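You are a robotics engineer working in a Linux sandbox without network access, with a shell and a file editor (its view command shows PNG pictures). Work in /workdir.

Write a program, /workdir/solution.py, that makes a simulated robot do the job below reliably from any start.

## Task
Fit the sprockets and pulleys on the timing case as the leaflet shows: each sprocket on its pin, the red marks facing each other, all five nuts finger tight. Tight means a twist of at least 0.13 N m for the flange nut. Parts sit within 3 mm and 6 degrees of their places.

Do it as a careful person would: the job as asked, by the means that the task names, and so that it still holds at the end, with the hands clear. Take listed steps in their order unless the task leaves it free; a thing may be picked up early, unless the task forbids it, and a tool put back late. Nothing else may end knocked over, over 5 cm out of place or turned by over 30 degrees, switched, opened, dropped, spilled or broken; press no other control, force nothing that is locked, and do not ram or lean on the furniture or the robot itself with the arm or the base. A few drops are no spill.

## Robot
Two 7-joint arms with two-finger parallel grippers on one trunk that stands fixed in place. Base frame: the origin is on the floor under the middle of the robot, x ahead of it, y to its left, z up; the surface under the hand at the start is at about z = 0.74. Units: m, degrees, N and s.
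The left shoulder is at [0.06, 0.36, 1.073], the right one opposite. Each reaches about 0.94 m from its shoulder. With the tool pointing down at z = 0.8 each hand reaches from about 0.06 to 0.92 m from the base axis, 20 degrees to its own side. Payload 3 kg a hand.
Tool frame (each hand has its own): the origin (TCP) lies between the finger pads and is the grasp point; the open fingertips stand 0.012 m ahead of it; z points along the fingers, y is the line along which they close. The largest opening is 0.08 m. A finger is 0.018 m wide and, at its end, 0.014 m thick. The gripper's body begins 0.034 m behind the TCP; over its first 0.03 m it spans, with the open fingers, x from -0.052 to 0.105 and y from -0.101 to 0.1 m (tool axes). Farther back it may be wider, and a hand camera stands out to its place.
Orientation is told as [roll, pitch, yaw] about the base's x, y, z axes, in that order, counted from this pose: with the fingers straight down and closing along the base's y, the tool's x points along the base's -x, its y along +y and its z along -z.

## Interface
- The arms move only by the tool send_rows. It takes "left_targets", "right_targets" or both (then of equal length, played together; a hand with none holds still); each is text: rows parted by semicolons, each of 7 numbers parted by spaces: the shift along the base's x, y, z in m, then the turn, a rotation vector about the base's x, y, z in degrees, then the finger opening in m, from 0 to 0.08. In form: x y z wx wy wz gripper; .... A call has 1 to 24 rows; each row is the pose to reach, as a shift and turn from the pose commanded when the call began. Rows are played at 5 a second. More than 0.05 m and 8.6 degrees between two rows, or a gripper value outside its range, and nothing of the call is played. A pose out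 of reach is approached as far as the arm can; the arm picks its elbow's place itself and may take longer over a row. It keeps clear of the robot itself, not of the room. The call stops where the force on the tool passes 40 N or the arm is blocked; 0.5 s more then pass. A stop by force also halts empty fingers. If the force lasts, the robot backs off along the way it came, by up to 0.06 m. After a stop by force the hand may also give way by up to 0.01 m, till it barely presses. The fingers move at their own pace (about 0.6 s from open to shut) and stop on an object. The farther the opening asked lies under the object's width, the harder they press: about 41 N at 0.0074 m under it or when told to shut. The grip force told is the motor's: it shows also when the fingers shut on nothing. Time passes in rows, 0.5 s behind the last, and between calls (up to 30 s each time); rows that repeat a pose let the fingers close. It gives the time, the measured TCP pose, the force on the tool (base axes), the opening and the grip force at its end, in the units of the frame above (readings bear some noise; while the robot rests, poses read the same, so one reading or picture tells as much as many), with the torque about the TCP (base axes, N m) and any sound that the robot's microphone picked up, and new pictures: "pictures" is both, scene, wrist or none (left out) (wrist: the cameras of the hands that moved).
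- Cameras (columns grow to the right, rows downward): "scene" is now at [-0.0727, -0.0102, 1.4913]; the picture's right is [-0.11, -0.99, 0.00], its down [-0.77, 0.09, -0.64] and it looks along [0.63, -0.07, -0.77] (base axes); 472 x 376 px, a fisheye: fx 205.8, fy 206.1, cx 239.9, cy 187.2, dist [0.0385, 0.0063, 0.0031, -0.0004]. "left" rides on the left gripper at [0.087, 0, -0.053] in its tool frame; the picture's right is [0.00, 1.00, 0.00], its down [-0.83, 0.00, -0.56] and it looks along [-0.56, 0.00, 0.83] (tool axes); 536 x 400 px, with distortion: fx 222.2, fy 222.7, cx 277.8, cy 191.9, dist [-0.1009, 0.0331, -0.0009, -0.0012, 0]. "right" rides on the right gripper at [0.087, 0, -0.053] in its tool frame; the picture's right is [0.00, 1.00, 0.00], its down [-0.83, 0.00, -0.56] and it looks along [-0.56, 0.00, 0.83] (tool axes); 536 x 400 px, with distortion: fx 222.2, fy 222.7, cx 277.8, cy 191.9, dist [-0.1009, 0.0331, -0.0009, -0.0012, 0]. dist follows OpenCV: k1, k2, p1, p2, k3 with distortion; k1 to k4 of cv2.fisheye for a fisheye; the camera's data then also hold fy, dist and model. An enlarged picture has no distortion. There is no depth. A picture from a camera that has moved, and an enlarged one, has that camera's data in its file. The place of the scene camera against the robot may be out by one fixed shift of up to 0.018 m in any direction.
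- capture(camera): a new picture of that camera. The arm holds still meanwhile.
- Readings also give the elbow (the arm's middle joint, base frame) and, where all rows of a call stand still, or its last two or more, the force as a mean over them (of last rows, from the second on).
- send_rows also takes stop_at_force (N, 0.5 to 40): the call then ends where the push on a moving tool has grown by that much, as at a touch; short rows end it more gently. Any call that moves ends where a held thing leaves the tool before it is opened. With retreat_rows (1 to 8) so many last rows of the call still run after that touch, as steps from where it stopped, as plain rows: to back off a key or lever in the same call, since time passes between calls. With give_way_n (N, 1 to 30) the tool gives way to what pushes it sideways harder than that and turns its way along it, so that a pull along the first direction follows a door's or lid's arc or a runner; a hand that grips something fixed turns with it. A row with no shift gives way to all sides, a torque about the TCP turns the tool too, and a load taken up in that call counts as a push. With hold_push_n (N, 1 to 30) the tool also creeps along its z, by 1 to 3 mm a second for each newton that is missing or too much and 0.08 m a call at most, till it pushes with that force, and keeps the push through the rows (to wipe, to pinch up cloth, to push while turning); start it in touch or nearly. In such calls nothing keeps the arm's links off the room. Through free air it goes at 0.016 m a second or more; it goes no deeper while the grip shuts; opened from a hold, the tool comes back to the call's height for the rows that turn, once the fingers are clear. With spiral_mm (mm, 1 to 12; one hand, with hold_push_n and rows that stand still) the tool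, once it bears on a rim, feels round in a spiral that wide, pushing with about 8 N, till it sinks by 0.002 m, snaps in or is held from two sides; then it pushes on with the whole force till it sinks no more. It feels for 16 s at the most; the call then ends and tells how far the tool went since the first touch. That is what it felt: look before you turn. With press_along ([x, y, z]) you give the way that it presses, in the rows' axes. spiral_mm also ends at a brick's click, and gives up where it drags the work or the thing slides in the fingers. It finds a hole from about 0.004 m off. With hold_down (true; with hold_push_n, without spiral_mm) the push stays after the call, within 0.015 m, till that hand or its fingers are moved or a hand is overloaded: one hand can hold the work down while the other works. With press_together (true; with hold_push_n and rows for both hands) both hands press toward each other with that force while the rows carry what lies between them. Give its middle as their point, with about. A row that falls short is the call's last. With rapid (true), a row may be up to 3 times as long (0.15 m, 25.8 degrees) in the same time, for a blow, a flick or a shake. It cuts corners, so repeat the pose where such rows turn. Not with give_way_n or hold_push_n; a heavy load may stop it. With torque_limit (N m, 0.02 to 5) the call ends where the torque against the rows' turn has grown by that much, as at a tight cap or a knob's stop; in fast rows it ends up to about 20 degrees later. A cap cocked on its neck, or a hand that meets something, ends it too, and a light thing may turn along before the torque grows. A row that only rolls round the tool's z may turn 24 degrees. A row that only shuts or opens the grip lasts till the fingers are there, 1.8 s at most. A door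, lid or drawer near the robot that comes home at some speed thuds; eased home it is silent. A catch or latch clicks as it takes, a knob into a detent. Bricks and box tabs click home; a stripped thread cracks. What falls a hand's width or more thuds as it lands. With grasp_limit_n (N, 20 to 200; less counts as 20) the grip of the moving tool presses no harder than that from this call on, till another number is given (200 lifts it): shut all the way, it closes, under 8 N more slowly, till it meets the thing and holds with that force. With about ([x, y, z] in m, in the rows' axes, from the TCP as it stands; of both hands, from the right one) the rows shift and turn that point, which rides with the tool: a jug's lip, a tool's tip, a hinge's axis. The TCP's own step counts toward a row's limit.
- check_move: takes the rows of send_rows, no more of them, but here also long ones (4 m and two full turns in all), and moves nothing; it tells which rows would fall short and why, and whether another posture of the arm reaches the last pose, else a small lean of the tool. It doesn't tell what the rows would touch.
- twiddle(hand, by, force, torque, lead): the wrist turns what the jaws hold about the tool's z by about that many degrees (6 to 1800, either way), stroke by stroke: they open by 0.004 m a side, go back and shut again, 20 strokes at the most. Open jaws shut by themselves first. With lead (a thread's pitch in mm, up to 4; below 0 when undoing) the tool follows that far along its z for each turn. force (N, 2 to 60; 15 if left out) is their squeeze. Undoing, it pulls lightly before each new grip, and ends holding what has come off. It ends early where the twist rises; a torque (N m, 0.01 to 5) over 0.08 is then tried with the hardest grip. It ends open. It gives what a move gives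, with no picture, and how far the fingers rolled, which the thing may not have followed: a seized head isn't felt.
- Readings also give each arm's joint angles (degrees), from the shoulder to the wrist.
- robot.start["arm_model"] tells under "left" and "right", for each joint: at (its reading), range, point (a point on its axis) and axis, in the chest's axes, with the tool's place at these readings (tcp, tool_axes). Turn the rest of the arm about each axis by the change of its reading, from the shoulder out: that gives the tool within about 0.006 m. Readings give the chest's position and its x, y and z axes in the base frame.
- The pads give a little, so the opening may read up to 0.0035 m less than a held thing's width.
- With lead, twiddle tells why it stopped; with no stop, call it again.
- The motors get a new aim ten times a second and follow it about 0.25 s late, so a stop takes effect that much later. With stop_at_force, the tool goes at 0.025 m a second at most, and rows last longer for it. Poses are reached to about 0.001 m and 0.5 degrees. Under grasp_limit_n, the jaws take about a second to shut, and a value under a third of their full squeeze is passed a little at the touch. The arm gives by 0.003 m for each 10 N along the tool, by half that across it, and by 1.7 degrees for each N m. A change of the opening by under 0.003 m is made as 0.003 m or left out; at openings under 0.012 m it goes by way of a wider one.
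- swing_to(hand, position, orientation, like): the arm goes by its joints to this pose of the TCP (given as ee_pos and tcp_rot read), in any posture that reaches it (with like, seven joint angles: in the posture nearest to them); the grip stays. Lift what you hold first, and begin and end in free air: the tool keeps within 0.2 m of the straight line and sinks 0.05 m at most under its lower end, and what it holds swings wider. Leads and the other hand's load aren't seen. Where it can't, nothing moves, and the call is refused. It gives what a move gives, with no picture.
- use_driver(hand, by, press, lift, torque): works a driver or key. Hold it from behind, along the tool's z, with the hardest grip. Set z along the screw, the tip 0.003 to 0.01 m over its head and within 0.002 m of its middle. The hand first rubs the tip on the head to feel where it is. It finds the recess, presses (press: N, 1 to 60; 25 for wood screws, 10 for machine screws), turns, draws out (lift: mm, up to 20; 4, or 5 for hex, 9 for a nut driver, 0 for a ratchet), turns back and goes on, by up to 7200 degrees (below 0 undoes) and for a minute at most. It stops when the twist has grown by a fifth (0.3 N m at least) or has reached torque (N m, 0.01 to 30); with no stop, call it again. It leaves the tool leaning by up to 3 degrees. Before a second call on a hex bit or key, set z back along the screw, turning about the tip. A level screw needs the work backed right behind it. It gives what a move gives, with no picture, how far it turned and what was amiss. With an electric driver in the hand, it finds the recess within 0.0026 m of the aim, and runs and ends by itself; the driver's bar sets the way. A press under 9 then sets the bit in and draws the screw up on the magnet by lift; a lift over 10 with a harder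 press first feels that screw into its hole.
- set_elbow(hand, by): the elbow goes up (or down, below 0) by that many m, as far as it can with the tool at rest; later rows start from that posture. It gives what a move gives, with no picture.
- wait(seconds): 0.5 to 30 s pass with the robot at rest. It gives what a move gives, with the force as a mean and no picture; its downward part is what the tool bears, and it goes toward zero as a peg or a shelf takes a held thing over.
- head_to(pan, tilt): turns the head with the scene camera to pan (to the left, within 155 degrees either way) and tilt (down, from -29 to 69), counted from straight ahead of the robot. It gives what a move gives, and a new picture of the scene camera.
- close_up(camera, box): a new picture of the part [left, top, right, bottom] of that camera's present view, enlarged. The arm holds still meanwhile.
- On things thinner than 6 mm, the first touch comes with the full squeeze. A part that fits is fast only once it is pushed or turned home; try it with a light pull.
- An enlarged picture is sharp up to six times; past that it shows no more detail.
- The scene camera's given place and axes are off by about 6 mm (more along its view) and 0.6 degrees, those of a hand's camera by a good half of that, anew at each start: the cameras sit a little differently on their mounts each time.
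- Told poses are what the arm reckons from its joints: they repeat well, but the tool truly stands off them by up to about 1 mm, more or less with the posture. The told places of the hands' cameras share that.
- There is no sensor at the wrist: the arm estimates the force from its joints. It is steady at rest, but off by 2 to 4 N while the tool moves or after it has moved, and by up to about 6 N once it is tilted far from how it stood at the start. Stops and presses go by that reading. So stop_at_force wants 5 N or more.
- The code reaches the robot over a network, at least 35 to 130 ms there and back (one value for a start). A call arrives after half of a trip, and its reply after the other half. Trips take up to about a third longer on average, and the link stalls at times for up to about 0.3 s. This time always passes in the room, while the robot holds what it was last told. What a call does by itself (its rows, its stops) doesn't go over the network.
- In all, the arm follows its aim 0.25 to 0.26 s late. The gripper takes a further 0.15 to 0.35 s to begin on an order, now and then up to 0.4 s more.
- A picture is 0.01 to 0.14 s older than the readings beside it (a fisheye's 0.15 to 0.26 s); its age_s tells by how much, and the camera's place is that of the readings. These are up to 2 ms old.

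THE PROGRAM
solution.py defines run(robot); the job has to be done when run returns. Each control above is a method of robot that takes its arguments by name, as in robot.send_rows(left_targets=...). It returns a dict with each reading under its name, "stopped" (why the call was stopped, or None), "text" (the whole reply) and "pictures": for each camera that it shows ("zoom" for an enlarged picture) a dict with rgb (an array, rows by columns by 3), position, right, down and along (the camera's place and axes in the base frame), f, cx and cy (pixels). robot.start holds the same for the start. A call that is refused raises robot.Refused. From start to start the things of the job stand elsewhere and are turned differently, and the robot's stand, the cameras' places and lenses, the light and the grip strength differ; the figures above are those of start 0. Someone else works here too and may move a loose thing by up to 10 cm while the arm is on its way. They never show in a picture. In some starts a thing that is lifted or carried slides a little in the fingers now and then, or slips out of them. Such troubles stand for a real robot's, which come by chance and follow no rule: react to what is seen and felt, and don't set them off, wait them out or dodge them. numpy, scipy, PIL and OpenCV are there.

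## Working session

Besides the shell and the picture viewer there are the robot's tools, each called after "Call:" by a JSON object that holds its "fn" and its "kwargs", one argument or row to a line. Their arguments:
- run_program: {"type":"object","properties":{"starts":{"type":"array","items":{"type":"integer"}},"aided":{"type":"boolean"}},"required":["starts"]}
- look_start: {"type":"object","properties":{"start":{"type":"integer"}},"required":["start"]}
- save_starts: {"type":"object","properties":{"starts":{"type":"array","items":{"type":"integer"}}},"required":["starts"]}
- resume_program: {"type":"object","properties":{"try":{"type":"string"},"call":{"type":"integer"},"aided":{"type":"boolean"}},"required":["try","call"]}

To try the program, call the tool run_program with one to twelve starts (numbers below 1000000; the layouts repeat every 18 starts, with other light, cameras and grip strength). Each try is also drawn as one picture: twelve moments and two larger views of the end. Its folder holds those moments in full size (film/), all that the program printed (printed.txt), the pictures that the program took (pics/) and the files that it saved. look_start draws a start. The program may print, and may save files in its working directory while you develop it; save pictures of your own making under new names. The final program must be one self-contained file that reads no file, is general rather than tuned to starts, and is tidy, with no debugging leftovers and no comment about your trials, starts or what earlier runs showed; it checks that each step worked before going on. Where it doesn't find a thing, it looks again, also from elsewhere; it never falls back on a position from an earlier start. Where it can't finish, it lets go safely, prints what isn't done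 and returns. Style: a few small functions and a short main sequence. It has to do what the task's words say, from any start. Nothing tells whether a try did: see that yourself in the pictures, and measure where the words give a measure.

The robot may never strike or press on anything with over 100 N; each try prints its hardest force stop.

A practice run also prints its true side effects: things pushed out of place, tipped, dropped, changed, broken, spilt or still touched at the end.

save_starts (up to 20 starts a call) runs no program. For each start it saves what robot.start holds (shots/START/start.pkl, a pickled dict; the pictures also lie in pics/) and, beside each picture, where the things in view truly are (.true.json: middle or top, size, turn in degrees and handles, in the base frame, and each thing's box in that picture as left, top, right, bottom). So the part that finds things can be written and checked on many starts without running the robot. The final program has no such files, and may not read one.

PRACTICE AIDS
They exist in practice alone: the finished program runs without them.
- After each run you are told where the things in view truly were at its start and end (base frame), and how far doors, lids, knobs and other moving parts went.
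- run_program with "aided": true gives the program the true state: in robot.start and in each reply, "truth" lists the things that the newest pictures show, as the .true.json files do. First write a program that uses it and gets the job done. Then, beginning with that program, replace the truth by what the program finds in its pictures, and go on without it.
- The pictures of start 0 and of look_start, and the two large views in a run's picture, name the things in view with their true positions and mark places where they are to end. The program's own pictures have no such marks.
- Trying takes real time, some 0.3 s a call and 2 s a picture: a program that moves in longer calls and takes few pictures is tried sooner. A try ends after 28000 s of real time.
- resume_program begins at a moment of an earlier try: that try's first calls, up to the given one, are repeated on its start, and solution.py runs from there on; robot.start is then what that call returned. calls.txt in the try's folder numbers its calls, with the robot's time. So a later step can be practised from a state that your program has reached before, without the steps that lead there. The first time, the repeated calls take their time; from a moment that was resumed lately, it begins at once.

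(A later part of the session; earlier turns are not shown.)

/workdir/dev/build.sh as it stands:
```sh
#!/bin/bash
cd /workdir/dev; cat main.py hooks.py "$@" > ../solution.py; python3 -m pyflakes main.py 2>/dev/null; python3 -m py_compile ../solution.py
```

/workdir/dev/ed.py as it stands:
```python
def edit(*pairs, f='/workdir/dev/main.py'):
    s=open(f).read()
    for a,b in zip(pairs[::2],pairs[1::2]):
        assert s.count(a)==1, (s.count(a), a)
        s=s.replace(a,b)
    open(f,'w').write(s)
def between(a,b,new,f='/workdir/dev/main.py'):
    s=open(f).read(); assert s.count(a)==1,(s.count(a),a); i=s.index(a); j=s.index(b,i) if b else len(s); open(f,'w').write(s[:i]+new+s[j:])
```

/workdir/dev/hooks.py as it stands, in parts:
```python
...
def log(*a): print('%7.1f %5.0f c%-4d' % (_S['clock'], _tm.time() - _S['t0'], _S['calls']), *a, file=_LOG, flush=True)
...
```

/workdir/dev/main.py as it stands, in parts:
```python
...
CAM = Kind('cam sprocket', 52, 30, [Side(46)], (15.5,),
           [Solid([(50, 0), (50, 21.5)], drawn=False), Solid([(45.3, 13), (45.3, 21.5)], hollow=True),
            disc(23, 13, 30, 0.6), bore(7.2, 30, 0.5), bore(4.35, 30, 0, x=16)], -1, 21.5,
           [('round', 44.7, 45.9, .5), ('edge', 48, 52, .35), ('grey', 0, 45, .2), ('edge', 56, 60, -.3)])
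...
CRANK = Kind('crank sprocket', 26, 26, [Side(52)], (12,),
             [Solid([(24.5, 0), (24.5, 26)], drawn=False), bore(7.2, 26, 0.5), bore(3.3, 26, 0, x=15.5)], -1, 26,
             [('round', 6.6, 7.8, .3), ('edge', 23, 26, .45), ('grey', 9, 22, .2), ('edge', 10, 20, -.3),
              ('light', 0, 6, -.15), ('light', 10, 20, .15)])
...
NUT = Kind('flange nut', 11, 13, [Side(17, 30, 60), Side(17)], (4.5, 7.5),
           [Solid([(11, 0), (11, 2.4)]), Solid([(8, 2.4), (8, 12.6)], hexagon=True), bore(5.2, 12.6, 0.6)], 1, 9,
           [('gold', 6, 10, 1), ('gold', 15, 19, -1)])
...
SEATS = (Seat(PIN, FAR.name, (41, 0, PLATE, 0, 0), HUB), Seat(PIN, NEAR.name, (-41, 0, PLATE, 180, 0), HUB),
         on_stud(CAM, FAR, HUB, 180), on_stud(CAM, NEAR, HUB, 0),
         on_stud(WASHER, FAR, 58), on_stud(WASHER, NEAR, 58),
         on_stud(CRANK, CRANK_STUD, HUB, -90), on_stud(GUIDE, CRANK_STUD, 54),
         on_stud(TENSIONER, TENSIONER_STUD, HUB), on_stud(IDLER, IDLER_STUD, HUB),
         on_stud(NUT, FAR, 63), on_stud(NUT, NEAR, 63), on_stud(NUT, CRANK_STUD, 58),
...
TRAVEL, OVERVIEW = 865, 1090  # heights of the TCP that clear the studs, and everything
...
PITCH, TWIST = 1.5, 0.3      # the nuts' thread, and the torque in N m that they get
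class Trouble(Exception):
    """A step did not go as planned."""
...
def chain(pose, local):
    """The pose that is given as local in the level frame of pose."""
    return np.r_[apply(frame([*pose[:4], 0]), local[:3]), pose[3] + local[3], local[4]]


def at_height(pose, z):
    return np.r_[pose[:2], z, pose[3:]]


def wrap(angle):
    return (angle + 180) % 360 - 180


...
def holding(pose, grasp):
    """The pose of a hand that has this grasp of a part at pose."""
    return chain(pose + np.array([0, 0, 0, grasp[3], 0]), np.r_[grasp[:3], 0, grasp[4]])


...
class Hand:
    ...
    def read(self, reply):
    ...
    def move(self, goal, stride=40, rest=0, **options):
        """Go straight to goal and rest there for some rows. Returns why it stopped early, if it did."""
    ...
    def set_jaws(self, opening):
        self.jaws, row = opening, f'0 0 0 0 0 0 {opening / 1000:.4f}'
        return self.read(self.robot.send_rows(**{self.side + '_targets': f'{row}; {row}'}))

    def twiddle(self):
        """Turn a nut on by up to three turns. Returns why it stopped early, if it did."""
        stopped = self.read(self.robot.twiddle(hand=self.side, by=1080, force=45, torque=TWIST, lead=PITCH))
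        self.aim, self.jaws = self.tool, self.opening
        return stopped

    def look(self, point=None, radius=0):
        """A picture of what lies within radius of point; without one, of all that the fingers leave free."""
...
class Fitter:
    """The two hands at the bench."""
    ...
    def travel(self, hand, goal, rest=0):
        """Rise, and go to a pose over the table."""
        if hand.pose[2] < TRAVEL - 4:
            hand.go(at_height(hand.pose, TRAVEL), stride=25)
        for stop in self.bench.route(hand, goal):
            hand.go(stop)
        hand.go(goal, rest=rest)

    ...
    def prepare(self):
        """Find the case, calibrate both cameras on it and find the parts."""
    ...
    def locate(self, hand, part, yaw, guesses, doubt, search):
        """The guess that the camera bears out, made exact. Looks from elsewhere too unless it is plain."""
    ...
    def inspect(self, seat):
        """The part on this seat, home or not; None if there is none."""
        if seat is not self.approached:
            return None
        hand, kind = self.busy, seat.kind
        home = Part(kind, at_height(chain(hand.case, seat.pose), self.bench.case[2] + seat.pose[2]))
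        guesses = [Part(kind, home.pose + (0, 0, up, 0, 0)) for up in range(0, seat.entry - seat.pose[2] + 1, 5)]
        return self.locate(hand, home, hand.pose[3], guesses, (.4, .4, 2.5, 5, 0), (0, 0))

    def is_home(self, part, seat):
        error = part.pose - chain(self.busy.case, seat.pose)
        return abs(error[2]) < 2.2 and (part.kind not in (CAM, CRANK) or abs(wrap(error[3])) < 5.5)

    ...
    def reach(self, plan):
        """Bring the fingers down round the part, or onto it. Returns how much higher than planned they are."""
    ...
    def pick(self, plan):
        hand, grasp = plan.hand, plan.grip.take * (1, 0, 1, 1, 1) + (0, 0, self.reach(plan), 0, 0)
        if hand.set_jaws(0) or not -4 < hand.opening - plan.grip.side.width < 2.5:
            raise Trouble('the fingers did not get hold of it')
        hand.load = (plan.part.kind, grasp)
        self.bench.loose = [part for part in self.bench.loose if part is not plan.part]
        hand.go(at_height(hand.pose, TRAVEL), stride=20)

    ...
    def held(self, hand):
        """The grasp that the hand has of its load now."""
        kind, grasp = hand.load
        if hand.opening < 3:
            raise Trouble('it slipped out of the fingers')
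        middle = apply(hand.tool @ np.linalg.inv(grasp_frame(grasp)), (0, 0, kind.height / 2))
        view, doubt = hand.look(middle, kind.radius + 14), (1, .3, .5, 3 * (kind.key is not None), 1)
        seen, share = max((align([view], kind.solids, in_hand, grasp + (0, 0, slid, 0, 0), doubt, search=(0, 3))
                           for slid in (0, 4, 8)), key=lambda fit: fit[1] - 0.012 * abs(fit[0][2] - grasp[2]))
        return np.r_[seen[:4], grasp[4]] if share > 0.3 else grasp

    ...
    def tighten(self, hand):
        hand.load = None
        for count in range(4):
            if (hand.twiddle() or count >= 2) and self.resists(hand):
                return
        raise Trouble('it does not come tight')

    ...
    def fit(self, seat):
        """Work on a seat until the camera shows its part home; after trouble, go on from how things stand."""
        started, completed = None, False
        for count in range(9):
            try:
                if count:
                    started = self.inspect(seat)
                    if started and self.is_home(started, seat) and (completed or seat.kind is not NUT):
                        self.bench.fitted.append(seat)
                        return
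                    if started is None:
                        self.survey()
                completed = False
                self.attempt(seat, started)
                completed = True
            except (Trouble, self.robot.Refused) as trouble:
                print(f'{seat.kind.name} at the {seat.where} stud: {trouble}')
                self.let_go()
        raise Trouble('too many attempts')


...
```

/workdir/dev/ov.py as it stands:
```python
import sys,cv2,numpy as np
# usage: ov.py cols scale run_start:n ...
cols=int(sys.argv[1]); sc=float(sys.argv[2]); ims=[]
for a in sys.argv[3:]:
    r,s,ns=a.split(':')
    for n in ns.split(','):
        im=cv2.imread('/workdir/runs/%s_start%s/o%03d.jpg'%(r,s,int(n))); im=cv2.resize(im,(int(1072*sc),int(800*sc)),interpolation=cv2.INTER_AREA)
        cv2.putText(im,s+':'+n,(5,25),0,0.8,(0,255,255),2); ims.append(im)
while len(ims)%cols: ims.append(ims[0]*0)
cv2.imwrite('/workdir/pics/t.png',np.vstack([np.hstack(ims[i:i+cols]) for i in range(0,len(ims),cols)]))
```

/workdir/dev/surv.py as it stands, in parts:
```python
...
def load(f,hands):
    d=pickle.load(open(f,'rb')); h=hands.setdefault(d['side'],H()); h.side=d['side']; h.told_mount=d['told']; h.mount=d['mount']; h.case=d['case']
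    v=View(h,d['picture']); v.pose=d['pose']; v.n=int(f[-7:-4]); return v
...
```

View /workdir/pics/t.png

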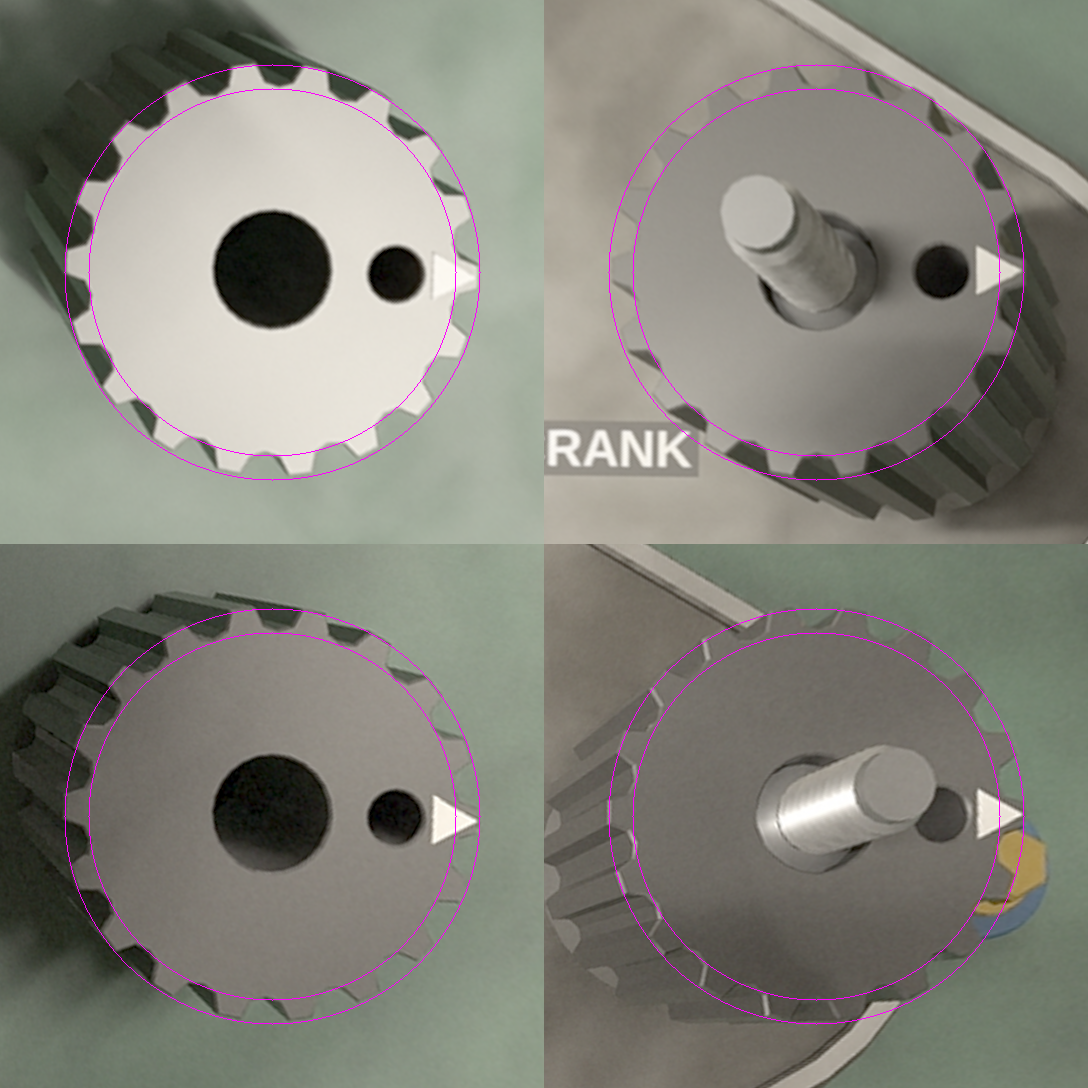

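```bash
cd /workdir/dev; python3 - <<'E'
from ed import *
edit("return self.locate(hand, home, hand.pose[3], guesses, (.4, .4, 2.5, 5, 0), (0, 0))","return self.locate(hand, home, hand.pose[3], guesses, (.7, .7, 2.5, 5, 0), (0, 0))",
"return abs(error[2]) < 2.2 and (part.kind not in (CAM, CRANK) or abs(wrap(error[3])) < 5.5)","return abs(error[2]) < 4 and (part.kind not in (CAM, CRANK) or abs(wrap(error[3])) < 7)",
'''self.reach(plan), 0, 0)
''','''self.reach(plan), 0, 0)
        self.approached = None
''',
"key=lambda fit: fit[1] - 0.012 * abs(fit[0][2] - grasp[2]))","key=lambda fit: fit[1] - abs(fit[0] - grasp) @ (.06, 0, .01, 0, 0))",
'''        hand.load = None
        hand.set_jaws(min(80, hand.opening + 7))
''','''        hand.load = None
        hand.move(at_height(hand.pose, hand.pose[2] + 0.4), rest=1)
        hand.set_jaws(min(80, hand.opening + 7))
''',
"if started and self.is_home(started, seat) and (completed or seat.kind is not NUT):","if started and completed and self.is_home(started, seat):")
E
cd ..; grep -h -B2 -A1 "left the tool \|left the tool$\|left the tool\[" runs/0{16,20,22,23}_*/log.txt | grep -v TROUBLE | sed 's/  */ /g; s/F \[.*\] T [-0-9.]*//; s/STOP stopped in//; s/(.* hand): the held thing left the tool//' | cut -c1-140 | head -70
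```

```text
 151.7 208 c94 send l 2 [681.8 279. 769. ] [0.0, -0.3, 38.9] F [0.4, -0.5, -0.6] g45.6 
 151.7 208 c94 truth cam sprocket [680. 277. 755.] -110.0 tilt 0
 153.5 210 c95 send l 6 [681.5 278.9 871.8] [-0.1, -0.4, 38.9] F [-1.2, 0.9, -1.8] g35.7  row 6  
 153.5 210 c95 truth cam sprocket [681. 273. 755.] -115.0 tilt 0
--
 625.5 818 c396 send l 2 [454. 76.3 757.9] [0.1, 0.1, -13.3] F [-0.5, 0.7, 1.8] g16.5 
 625.5 818 c396 truth flange nut [454. 76. 747.] -102.0 tilt 0
 626.9 820 c397 send l 6 [454.1 76.7 854.9] [0.1, 0.0, -13.3] F [-1.0, 2.7, -1.3] g0.0  row 6  
 626.9 820 c397 truth flange nut [490. -1. 751.] -64.0 tilt 92
--
 202.7 226 c101 send r 2 [660.9 126.5 766.6] [0.1, 0.0, 94.3]  g45.6 
 202.7 226 c101 truth cam sprocket [661. 127. 755.] -88.0 tilt 0
 204.2 228 c102 send r 5 [661.5 126.3 842.4] [0.0, -0.1, 94.3]  g0.0  row 4  
 204.2 228 c102 truth cam sprocket [664. 128. 755.] -88.0 tilt 0
--
 394.9 467 c231 send l 2 [455. 77.4 757.9] [0.1, -0.1, -5.7]  g18.6 
 394.9 467 c231 truth flange nut [453. 77. 747.] -115.0 tilt 1
 396.5 468 c232 send l 6 [454.5 77.7 862.7] [0.0, -0.3, -5.7]  g0.0  row 6  
 396.5 468 c232 truth flange nut [377. 95. 756.] 166.0 tilt 131
--
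 160.0 174 c82 send l 6 [404.2 -3.9 864.5] [-0.1, -31.0, 40.0]  g6.6 
 160.0 174 c82 truth drive pin [410. 0. 853.] 130.0 tilt 90
 163.7 179 c83 send l 22 [ 419.2 -103. 864.9] [-0.1, 26.0, -61.7]  g0.0  row 16  ['heard: thud']
 163.7 179 c83 truth drive pin [347. 4. 745.] 31.0 tilt 89
--
 308.5 358 c172 send r 6 [ 591.7 -224.8 864.8] [-0.1, 0.1, -42.2]  g51.7 
 308.5 358 c172 truth crank sprocket [ 593. -225. 854.] 157.0 tilt 0
 310.8 362 c173 send r 17 [ 600.5 -113.6 865.6] [0.1, 0.2, 16.8]  g0.0  row 8  
 310.8 362 c173 truth crank sprocket [ 596. -120. 753.] -158.0 tilt 0
--
 149.0 175 c85 send l 2 [514.6 156.1 768.8] [0.0, 0.0, -40.9]  g45.6 
 149.0 175 c85 truth cam sprocket [516. 155. 755.] 138.0 tilt 0
 150.2 176 c86 send l 5 [514.3 156.1 838.1] [0.1, -0.3, -41.0]  g23.5  row 4  
 150.2 176 c86 truth cam sprocket [515. 154. 755.] 137.0 tilt 0
--
 239.9 266 c135 send l 2 [839.5 338.3 768.6] [-0.1, 0.1, 39.8]  g45.6 
 239.9 266 c135 truth cam sprocket [839. 338. 755.] 68.0 tilt 0
 241.1 268 c136 send l 5 [839.8 337.8 843.6] [-0.2, 0.0, 39.8]  g16.7  row 4  
 241.1 268 c136 truth cam sprocket [836. 350. 755.] 68.0 tilt 0
--
 750.5 780 c354 send r 2 [ 606.6 -368.3 755.8] [0.0, -0.3, 27.5]  g16.7 
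 750.5 780 c354 truth flange nut [ 606. -369. 747.] 178.0 tilt 0
 752.3 782 c355 send r 6 [ 606.6 -368.8 865.1] [0.0, -0.4, 27.5]  g0.0  row 6  ['heard: thud']
 752.3 782 c355 truth flange nut [ 580. -384. 756.] 176.0 tilt 21
--
 1197.3 1283 c423 send r 2 [ 706.9 -427.2 756.1] [0.1, 0.1, 1.9]  g16.7 
 1197.3 1283 c423 truth flange nut [ 706. -427. 747.] -148.0 tilt 0
 1199.1 1285 c424 send r 6 [ 706.4 -427.7 864.4] [0.1, 0.1, 1.9]  g0.0  row 6  
 1199.1 1285 c424 truth flange nut [ 707. -428. 746.] -148.0 tilt 0
```

```bash
cd /workdir; grep -H "CHOOSE.* lie [1-9]" runs/0{20,23}_*/log.txt | sed 's/  */ /g' | cut -c1-240; for r in 020_start2 023_start22 016_start2; do echo $r; grep -A60 "left the tool" runs/$r/log.txt | grep "truth flange" | sed 's/  */ /g' | head -8; done
```

```text
020_start2
 396.5 468 c232 truth flange nut [377. 95. 756.] 166.0 tilt 131
 397.9 469 c233 truth flange nut [389. 114. 746.] 137.0 tilt 0
 456.4 533 c267 truth flange nut [389. 113. 747.] 137.0 tilt 0
 458.2 535 c268 truth flange nut [389. 113. 855.] 137.0 tilt 1
 460.5 539 c269 truth flange nut [667. 113. 856.] 130.0 tilt 0
 462.2 542 c271 truth flange nut [667. 113. 824.] 130.0 tilt 0
 463.4 544 c272 truth flange nut [667. 113. 818.] 130.0 tilt 0
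023_start22
 752.3 782 c355 truth flange nut [ 580. -384. 756.] 176.0 tilt 21
 753.5 783 c356 truth flange nut [ 579. -382. 746.] 178.0 tilt 0
 791.2 820 c381 truth flange nut [ 547. -363. 747.] 5.0 tilt 0
 793.0 822 c382 truth flange nut [ 546. -363. 855.] 5.0 tilt 0
 796.1 826 c383 truth flange nut [603. 62. 855.] 70.0 tilt 0
 797.8 829 c385 truth flange nut [603. 62. 824.] 70.0 tilt 0
 798.9 830 c386 truth flange nut [603. 63. 818.] 70.0 tilt 0
 866.4 891 c388 truth flange nut [603. 63. 814.] 120.0 tilt 0
016_start2
 626.9 820 c397 truth flange nut [490. -1. 751.] -64.0 tilt 92
 628.1 821 c398 truth flange nut [491. 1. 750.] -68.0 tilt 103
 675.9 870 c431 truth flange nut [393. -39. 747.] -128.0 tilt 0
 677.6 872 c432 truth flange nut [393. -39. 861.] -128.0 tilt 0
 680.2 876 c433 truth flange nut [668. 114. 861.] -110.0 tilt 0
 680.2 876 c434 truth flange nut [667. 114. 861.] -110.0 tilt 0
 681.8 878 c435 truth flange nut [667. 114. 823.] -110.0 tilt 0
 682.9 880 c436 truth flange nut [667. 113. 818.] -110.0 tilt 0
```

```bash
cd /workdir/dev; cat > drop.py <<'E'


_ins = Fitter.insert; _dropped = set(); _rng = np.random.default_rng()
def _insert(s, plan):
    key = SEATS.index(plan.seat)
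    if key not in _dropped and _rng.random() < 0.6:
        _dropped.add(key); hand = plan.hand; s.approached = plan.seat
        goal = at_height(holding(np.r_[chain(hand.case, plan.seat.pose)[:3], plan.goal[3:]], hand.load[1]), TRAVEL)
        f = _rng.uniform(0.1, 1); at = hand.pose + f * (goal - hand.pose); at[4] = _rng.uniform(-30, 30) if plan.seat.kind is NUT else _rng.uniform(-6, 6)
        s.travel(hand, at); log('DROP', plan.seat.kind.name, hand.pose, 'f %.2f' % f)
        hand.set_jaws(min(80, hand.opening + 8)); hand.load = None
        s.robot.wait(seconds=2); hand.look(hand.pose[:3] * (1, 1, 0) + (0, 0, 750), 400)
        raise Trouble('dropped on purpose')
    _dropped.add(key)
    return _ins(s, plan)
Fitter.insert = _insert
_lg = Fitter.let_go
def _let_go(s):
    _S['troubles'] += 1
    if _S['troubles'] > 3: _lg(s); raise KeyError
    _lg(s)
Fitter.let_go = _let_go
def experiment(robot):
    fitter = Fitter(robot)
    fitter.prepare()
    for seat in SEATS:
        _S['troubles'] = 0
        fitter.approached = seat; log('NEGATIVE', seat.kind.name, fitter.inspect(seat) is not None); fitter.approached = None
        try: fitter.fit(seat)
        except (Trouble, KeyError):
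            log('SKIPPED', seat.kind.name)
            if seat.kind is not NUT: return
E
cat > short0.py <<'E'


def _short(self, hand):
    hand.load = None
    hand.read(self.robot.twiddle(hand=hand.side, by=60, lead=PITCH, torque=TWIST))
    hand.aim, hand.jaws = hand.tool, hand.opening
Fitter.tighten = _short
_home = Fitter.is_home
Fitter.is_home = lambda s, part, seat: _home(s, part, seat) or seat.kind is NUT
E
./build.sh short0.py drop.py
```

```text
(no output)
```

Call:
{"fn": "run_program", "kwargs": {
  "starts": [26,27,31,32],
  "aided": true
}}

```text
start 26: the program ran to its end; ended at 432 s after 220 calls; force stops 0; side effects: none; picture: runs/024_start26/film.png
truly, at the start (base frame, m): drive pin middle [0.608, 0.493, 0.752], turned 178.0 degrees; cam sprocket middle [0.445, 0.121, 0.755], turned -73.0 degrees; sprocket washer middle [0.768, 0.308, 0.756], turned -116.0 degrees; drive pin middle [0.747, 0.126, 0.752], turned -88.0 degrees; cam sprocket middle [0.601, 0.214, 0.755], turned -83.0 degrees; sprocket washer middle [0.743, 0.257, 0.756], turned -116.0 degrees; crank sprocket middle [0.644, -0.412, 0.753], turned 94.0 degrees; belt guide middle [0.676, -0.288, 0.756], turned -102.0 degrees; idler pulley middle [0.709, -0.182, 0.753], turned 55.0 degrees; tensioner pulley middle [0.56, -0.419, 0.753], turned 65.0 degrees; flange nut middle [0.39, -0.381, 0.746], turned -123.0 degrees; flange nut middle [0.817, -0.426, 0.746], turned 131.0 degrees; flange nut middle [0.765, -0.4, 0.746], turned -74.0 degrees; flange nut middle [0.41, -0.05, 0.746], turned -93.0 degrees; flange nut middle [0.554, -0.507, 0.746], turned -39.0 degrees; guide rest middle [0.676, -0.288, 0.747], turned -102.0 degrees
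truly, at the end (base frame, m): drive pin middle [0.569, 0.063, 0.768], turned -13.0 degrees; cam sprocket middle [0.445, 0.121, 0.755], turned -73.0 degrees; sprocket washer middle [0.768, 0.308, 0.756], turned -116.0 degrees; drive pin middle [0.651, 0.063, 0.768], turned -84.0 degrees; cam sprocket middle [0.633, 0.17, 0.763], turned -144.0 degrees; sprocket washer middle [0.743, 0.257, 0.756], turned -116.0 degrees; crank sprocket middle [0.644, -0.412, 0.753], turned 94.0 degrees; belt guide middle [0.676, -0.288, 0.756], turned -102.0 degrees; idler pulley middle [0.709, -0.182, 0.753], turned 55.0 degrees; tensioner pulley middle [0.56, -0.419, 0.753], turned 65.0 degrees; flange nut middle [0.39, -0.381, 0.746], turned -123.0 degrees; flange nut middle [0.817, -0.426, 0.746], turned 131.0 degrees; flange nut middle [0.765, -0.4, 0.746], turned -74.0 degrees; flange nut middle [0.41, -0.05, 0.746], turned -93.0 degrees; flange nut middle [0.554, -0.507, 0.746], turned -39.0 degrees; pin rack middle [0.55, 0.345, 0.748], turned -90.0 degrees
cam sprocket at the far cam stud: dropped on purpose
cam sprocket at the far cam stud: it is not where it was seen
cam sprocket at the far cam stud: it is not where it was seen
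cam sprocket at the far cam stud: it is not where it was seen

start 27: the program ran to its end; ended at 407 s after 204 calls; force stops 0; side effects: none; picture: runs/024_start27/film.png
truly, at the start (base frame, m): drive pin middle [0.631, 0.492, 0.752], turned -64.0 degrees; cam sprocket middle [0.454, 0.238, 0.755], turned 135.0 degrees; sprocket washer middle [0.764, 0.424, 0.756], turned -79.0 degrees; drive pin middle [0.673, 0.45, 0.752], turned 142.0 degrees; cam sprocket middle [0.625, 0.325, 0.755], turned 90.0 degrees; sprocket washer middle [0.775, 0.369, 0.756], turned -79.0 degrees; crank sprocket middle [0.496, -0.006, 0.753], turned 74.0 degrees; belt guide middle [0.728, -0.246, 0.756], turned -101.0 degrees; idler pulley middle [0.544, -0.367, 0.753], turned -7.0 degrees; tensioner pulley middle [0.705, -0.071, 0.753], turned -85.0 degrees; flange nut middle [0.912, -0.261, 0.746], turned -3.0 degrees; flange nut middle [0.47, -0.191, 0.746], turned 82.0 degrees; flange nut middle [0.637, -0.172, 0.746], turned -169.0 degrees; flange nut middle [0.445, -0.137, 0.746], turned 62.0 degrees; flange nut middle [0.469, -0.083, 0.746], turned -29.0 degrees; pin rack middle [0.55, 0.445, 0.748], turned -90.0 degrees
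truly, at the end (base frame, m): drive pin middle [0.651, 0.163, 0.768], turned -74.0 degrees; cam sprocket middle [0.454, 0.238, 0.755], turned 135.0 degrees; sprocket washer middle [0.764, 0.424, 0.756], turned -79.0 degrees; drive pin middle [0.632, 0.232, 0.747], turned 108.0 degrees; cam sprocket middle [0.625, 0.325, 0.755], turned 90.0 degrees; sprocket washer middle [0.775, 0.369, 0.756], turned -79.0 degrees; crank sprocket middle [0.496, -0.006, 0.753], turned 74.0 degrees; belt guide middle [0.728, -0.246, 0.756], turned -101.0 degrees; idler pulley middle [0.544, -0.367, 0.753], turned -7.0 degrees; tensioner pulley middle [0.705, -0.071, 0.753], turned -85.0 degrees; flange nut middle [0.912, -0.261, 0.746], turned -3.0 degrees; flange nut middle [0.47, -0.191, 0.746], turned 82.0 degrees; flange nut middle [0.637, -0.172, 0.746], turned -169.0 degrees; flange nut middle [0.445, -0.137, 0.746], turned 62.0 degrees; flange nut middle [0.469, -0.083, 0.746], turned -29.0 degrees; pin rack middle [0.55, 0.445, 0.748], turned -90.0 degrees
drive pin at the far cam stud: dropped on purpose
drive pin at the near cam stud: none can be gripped where it is
drive pin at the near cam stud: none can be gripped where it is
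drive pin at the near cam stud: none can be gripped where it is
drive pin at the near cam stud: none can be gripped where it is

start 31: the program ran to its end; ended at 771 s after 385 calls; force stops 0; side effects: none; picture: runs/024_start31/film.png
truly, at the start (base frame, m): drive pin middle [0.528, 0.113, 0.752], turned 74.0 degrees; cam sprocket middle [0.428, 0.239, 0.755], turned -163.0 degrees; sprocket washer middle [0.681, 0.402, 0.756], turned -87.0 degrees; drive pin middle [0.555, 0.268, 0.752], turned 180.0 degrees; cam sprocket middle [0.806, 0.421, 0.755], turned 119.0 degrees; sprocket washer middle [0.684, 0.346, 0.756], turned -87.0 degrees; crank sprocket middle [0.618, -0.118, 0.753], turned 67.0 degrees; belt guide middle [0.779, -0.284, 0.756], turned -91.0 degrees; idler pulley middle [0.697, -0.406, 0.753], turned 107.0 degrees; tensioner pulley middle [0.436, -0.243, 0.753], turned 83.0 degrees; flange nut middle [0.868, -0.176, 0.746], turned 90.0 degrees; flange nut middle [0.488, -0.025, 0.746], turned -81.0 degrees; flange nut middle [0.665, -0.179, 0.746], turned 105.0 degrees; flange nut middle [0.649, -0.275, 0.746], turned 49.0 degrees; flange nut middle [0.789, -0.17, 0.746], turned -32.0 degrees; washer rest middle [0.682, 0.374, 0.747], turned -87.0 degrees
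truly, at the end (base frame, m): drive pin middle [0.701, 0.163, 0.768], turned 99.0 degrees; cam sprocket middle [0.513, 0.199, 0.764], turned -76.0 degrees; sprocket washer middle [0.681, 0.402, 0.756], turned -87.0 degrees; drive pin middle [0.619, 0.163, 0.768], turned 0.0 degrees; cam sprocket middle [0.717, 0.163, 0.783], turned 176.0 degrees; sprocket washer middle [0.684, 0.346, 0.756], turned -87.0 degrees; crank sprocket middle [0.618, -0.118, 0.753], turned 67.0 degrees; belt guide middle [0.779, -0.284, 0.756], turned -91.0 degrees; idler pulley middle [0.697, -0.406, 0.753], turned 107.0 degrees; tensioner pulley middle [0.436, -0.243, 0.753], turned 83.0 degrees; flange nut middle [0.868, -0.176, 0.746], turned 90.0 degrees; flange nut middle [0.488, -0.025, 0.746], turned -81.0 degrees; flange nut middle [0.665, -0.179, 0.746], turned 105.0 degrees; flange nut middle [0.649, -0.275, 0.746], turned 49.0 degrees; flange nut middle [0.789, -0.17, 0.746], turned -32.0 degrees; pin rack middle [0.6, 0.445, 0.748], turned -90.0 degrees
drive pin at the far cam stud: dropped on purpose
drive pin at the near cam stud: dropped on purpose
cam sprocket at the near cam stud: dropped on purpose
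cam sprocket at the near cam stud: it is not where it was seen
cam sprocket at the near cam stud: it is not where it was seen
cam sprocket at the near cam stud: it is not where it was seen

start 32: the program ran to its end; ended at 668 s after 334 calls; force stops 0; side effects: none; picture: runs/024_start32/film.png
truly, at the start (base frame, m): drive pin middle [0.583, 0.292, 0.752], turned -11.0 degrees; cam sprocket middle [0.428, 0.187, 0.755], turned 151.0 degrees; sprocket washer middle [0.79, 0.488, 0.756], turned -104.0 degrees; drive pin middle [0.549, 0.363, 0.752], turned 60.0 degrees; cam sprocket middle [0.72, 0.277, 0.755], turned 38.0 degrees; sprocket washer middle [0.777, 0.433, 0.756], turned -104.0 degrees; crank sprocket middle [0.534, -0.408, 0.753], turned -177.0 degrees; belt guide middle [0.833, -0.286, 0.756], turned -101.0 degrees; idler pulley middle [0.694, -0.444, 0.753], turned -13.0 degrees; tensioner pulley middle [0.74, -0.139, 0.753], turned -34.0 degrees; flange nut middle [0.628, -0.276, 0.746], turned 99.0 degrees; flange nut middle [0.75, -0.219, 0.746], turned -4.0 degrees; flange nut middle [0.515, -0.32, 0.746], turned 114.0 degrees; flange nut middle [0.589, -0.086, 0.746], turned -106.0 degrees; flange nut middle [0.729, -0.285, 0.746], turned -37.0 degrees; pin rack middle [0.6, 0.445, 0.748], turned -90.0 degrees
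truly, at the end (base frame, m): drive pin middle [0.701, 0.163, 0.768], turned -9.0 degrees; cam sprocket middle [0.499, 0.172, 0.764], turned 87.0 degrees; sprocket washer middle [0.79, 0.488, 0.756], turned -104.0 degrees; drive pin middle [0.619, 0.163, 0.768], turned -97.0 degrees; cam sprocket middle [0.717, 0.163, 0.783], turned 178.0 degrees; sprocket washer middle [0.777, 0.433, 0.756], turned -104.0 degrees; crank sprocket middle [0.534, -0.408, 0.753], turned -177.0 degrees; belt guide middle [0.833, -0.286, 0.756], turned -101.0 degrees; idler pulley middle [0.694, -0.444, 0.753], turned -13.0 degrees; tensioner pulley middle [0.74, -0.139, 0.753], turned -34.0 degrees; flange nut middle [0.628, -0.276, 0.746], turned 99.0 degrees; flange nut middle [0.75, -0.219, 0.746], turned -4.0 degrees; flange nut middle [0.515, -0.32, 0.746], turned 114.0 degrees; flange nut middle [0.589, -0.086, 0.746], turned -106.0 degrees; flange nut middle [0.729, -0.285, 0.746], turned -37.0 degrees; pin rack middle [0.6, 0.445, 0.748], turned -90.0 degrees
drive pin at the near cam stud: dropped on purpose
cam sprocket at the near cam stud: the right hand was stopped: stopped in row 5 (right hand): the held thing left the tool; the commanded pose is now the measured one
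cam sprocket at the near cam stud: dropped on purpose
cam sprocket at the near cam stud: it is not where it was seen
cam sprocket at the near cam stud: it is not where it was seen
```

```bash
cd /workdir; for s in 26 27 31 32; do echo == $s; grep -A4 "DROP" runs/024_start$s/log.txt | grep "DROP\|truth" | sed 's/  */ /g' | cut -c1-120; grep -B4 "TROUBLE in \(examine\|choose\)" runs/024_start$s/log.txt | grep "seen v" | head -3 | sed 's/  */ /g' | cut -c1-190; done; grep -h -B2 NEGATIVE runs/024_*/log.txt | grep "seen v" | awk '{print $6}{for(i=1;i<NF;i++) if($i=="share") print $(i+1)}' | paste -sd' '
```

```text
== 26
 207.4 279 c111 DROP cam sprocket [638.1 129.8 864.4 14.4 3.6] f 0.54
 208.9 281 c112 truth cam sprocket [633. 170. 763.] -144.0 tilt 10
 283.1 379 c148 seen v049,v050 cam s 0 [634.68 168.33 741.42 224.53 0. ] d [0.57 0.43 0. ] share 0.34 {'0@741': 0.34}
 283.1 379 c148 seen v050,v051 cam s 0 [634.66 168.25 741.42 220.72 0. ] d [0.55 0.34 0. ] share 0.30 {'0@741': 0.3}
 354.1 475 c182 seen v063,v064 cam s 0 [634.48 168.11 741.42 220.03 0. ] d [-2.7 -2.56 0. ] share 0.31 {'0@741': 0.31}
== 27
 107.3 148 c60 DROP drive pin [653.7 226.8 865.2 2.2 5.5] f 0.78
 108.4 149 c61 truth drive pin [630. 233. 747.] 108.0 tilt 71
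 111.0 151 c62 truth drive pin [632. 232. 747.] 108.0 tilt 73
 228.9 305 c123 seen v044 drive 90 [632.27 231.35 740.92 26.23 0. ] d [-2.13 3. 0. ] share 0.67 {'0@741': 0.43, '0@757': 0.33, '90@741': 0.67, '90@757': 0.47}
 228.9 307 c123 seen v044,v045 drive 90 [632.28 231.36 740.92 26.39 0. ] d [-2.12 3.01 0. ] share 0.43 {'0@741': 0.28, '0@757': 0.13, '90@741': 0.43, '90@757': 0.25}
 283.9 381 c149 seen v054 drive 90 [633.19 230.56 739.55 27.47 0. ] d [-3.41 -2.46 0. ] share 0.57 {'0@740': 0.27, '0@756': 0.23, '90@740': 0.57, '90@756': 0.42}
== 31
 115.1 153 c61 DROP drive pin [612.4 224.6 865.1 -7.5 4. ] f 0.41
 116.3 154 c62 truth drive pin [587. 328. 745.] 86.0 tilt 92
 118.9 156 c63 truth drive pin [592. 388. 744.] -95.0 tilt 90
 331.1 412 c171 DROP drive pin [ 543.3 -195.2 865. 59.2 3.5] f 0.31
 332.5 413 c172 truth drive pin [ 521. -228. 744.] -34.0 tilt 90
 547.4 685 c276 DROP cam sprocket [520.5 197.5 864.2 -77.2 5.8] f 0.53
 548.6 686 c277 truth cam sprocket [513. 199. 764.] -76.0 tilt 10
 622.0 782 c313 seen v090,v091 cam s 0 [512.33 197.86 740.86 295.2 0. ] d [-2.42 -1.48 0. ] share 0.34 {'0@741': 0.34}
 622.0 782 c313 seen v091,v092 cam s 0 [513.11 201.75 740.86 286.79 0. ] d [-1.63 2.41 0. ] share 0.29 {'0@741': 0.29}
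 693.3 867 c347 seen v104,v105 cam s 0 [512.56 197.95 740.86 298.62 0. ] d [-0.5 -0.46 0. ] share 0.36 {'0@741': 0.36}
== 32
 165.3 218 c88 DROP drive pin [ 600.6 220.4 864.5 -128.4 -4. ] f 0.71
 166.7 221 c89 truth drive pin [594. 211. 760.] -35.0 tilt 90
 514.3 659 c259 DROP cam sprocket [501.6 176.6 865.1 86.5 0.7] f 0.43
 515.5 660 c260 truth cam sprocket [499. 172. 764.] 87.0 tilt 10
 589.1 758 c296 seen v086,v087 cam s 0 [499.27 171.23 740.77 81.16 0. ] d [-1.27 -0.92 0. ] share 0.32 {'0@741': 0.32}
 589.1 759 c296 seen v087,v088 cam s 0 [499.13 173.58 740.77 31.39 0. ] d [-1.41 1.44 0. ] share 0.25 {'0@741': 0.25}
 661.5 850 c330 seen v100,v101 cam s 0 [499.19 171.47 740.77 81.62 0. ] d [-0.9 0.14 0. ] share 0.33 {'0@741': 0.33}
drive 0.25 drive 0.21 cam 0.10 drive 0.22 drive 0.26 drive 0.23 drive 0.23 cam 0.23 cam 0.17 drive 0.15 drive 0.28 cam 0.19 cam 0.11
```

```bash
cd /workdir/dev; python3 ov.py 3 0.4 024:26:49,50 024:31:90 024:27:44,45 024:32:86
```

```text
(no output)
```

View /workdir/pics/t.png

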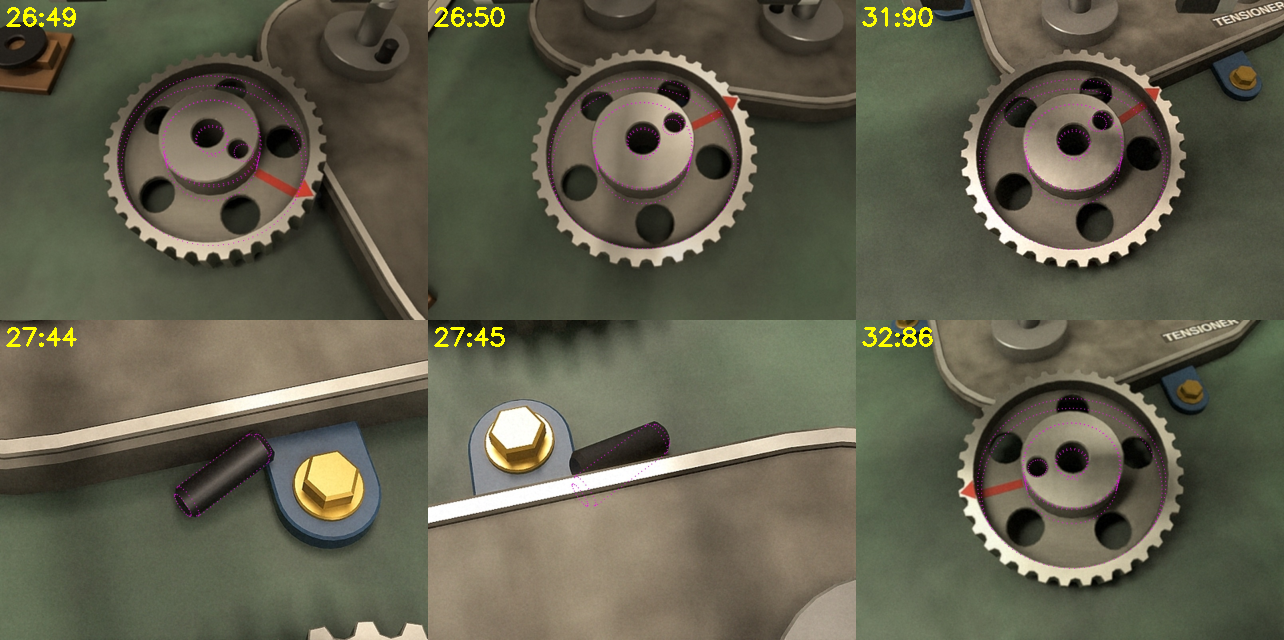

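```bash
cd /workdir/dev; grep -h "seen.* \(belt\|sproc\) .*755\.\|seen.* \(belt\|sproc\).* 75[345]\." ../runs/023_start{12,25}/log.txt | sed 's/  */ /g' | cut -c1-100; python3 ov.py 2 0.5 023:12:$(grep -h "seen.* \(belt\|sproc\).* 75[345]\." ../runs/023_start12/log.txt | awk '{print substr($5,2)+0}' | tail -2 | paste -sd,) 023:25:$(grep -h "seen.* \(belt\|sproc\).* 75[345]\." ../runs/023_start25/log.txt | awk '{print substr($5,2)+0}' | tail -2 | paste -sd,)
```

```text
 262.2 263 c132 seen v034 sproc 0 [773.82 137.08 755.87 0.06 0. ] d [1.11 0.39 0. ] share 0.83 {'0@7
 284.0 289 c147 seen v037 sproc 0 [773.86 193.44 755.87 0.03 0. ] d [-0.03 0.58 0. ] share 0.85 {'0@
 346.4 357 c181 seen v043 belt 0 [ 785.43 -490.92 753.18 -0. 0. ] d [ 1.35 -0.44 0. ] share 0.81 {'0
 215.5 250 c120 seen v033 sproc 0 [645.31 268.14 755.53 0.01 0. ] d [-0. 0.26 0. ] share 0.91 {'0@75
 235.7 272 c135 seen v036 sproc 0 [643.87 324.21 755.53 0.01 0. ] d [-1.42 0.8 0. ] share 0.84 {'0@7
 286.9 338 c166 seen v042 belt 0 [ 713.71 -272.4 753.34 0.05 0. ] d [-0.02 0.72 0. ] share 0.81 {'0@
```

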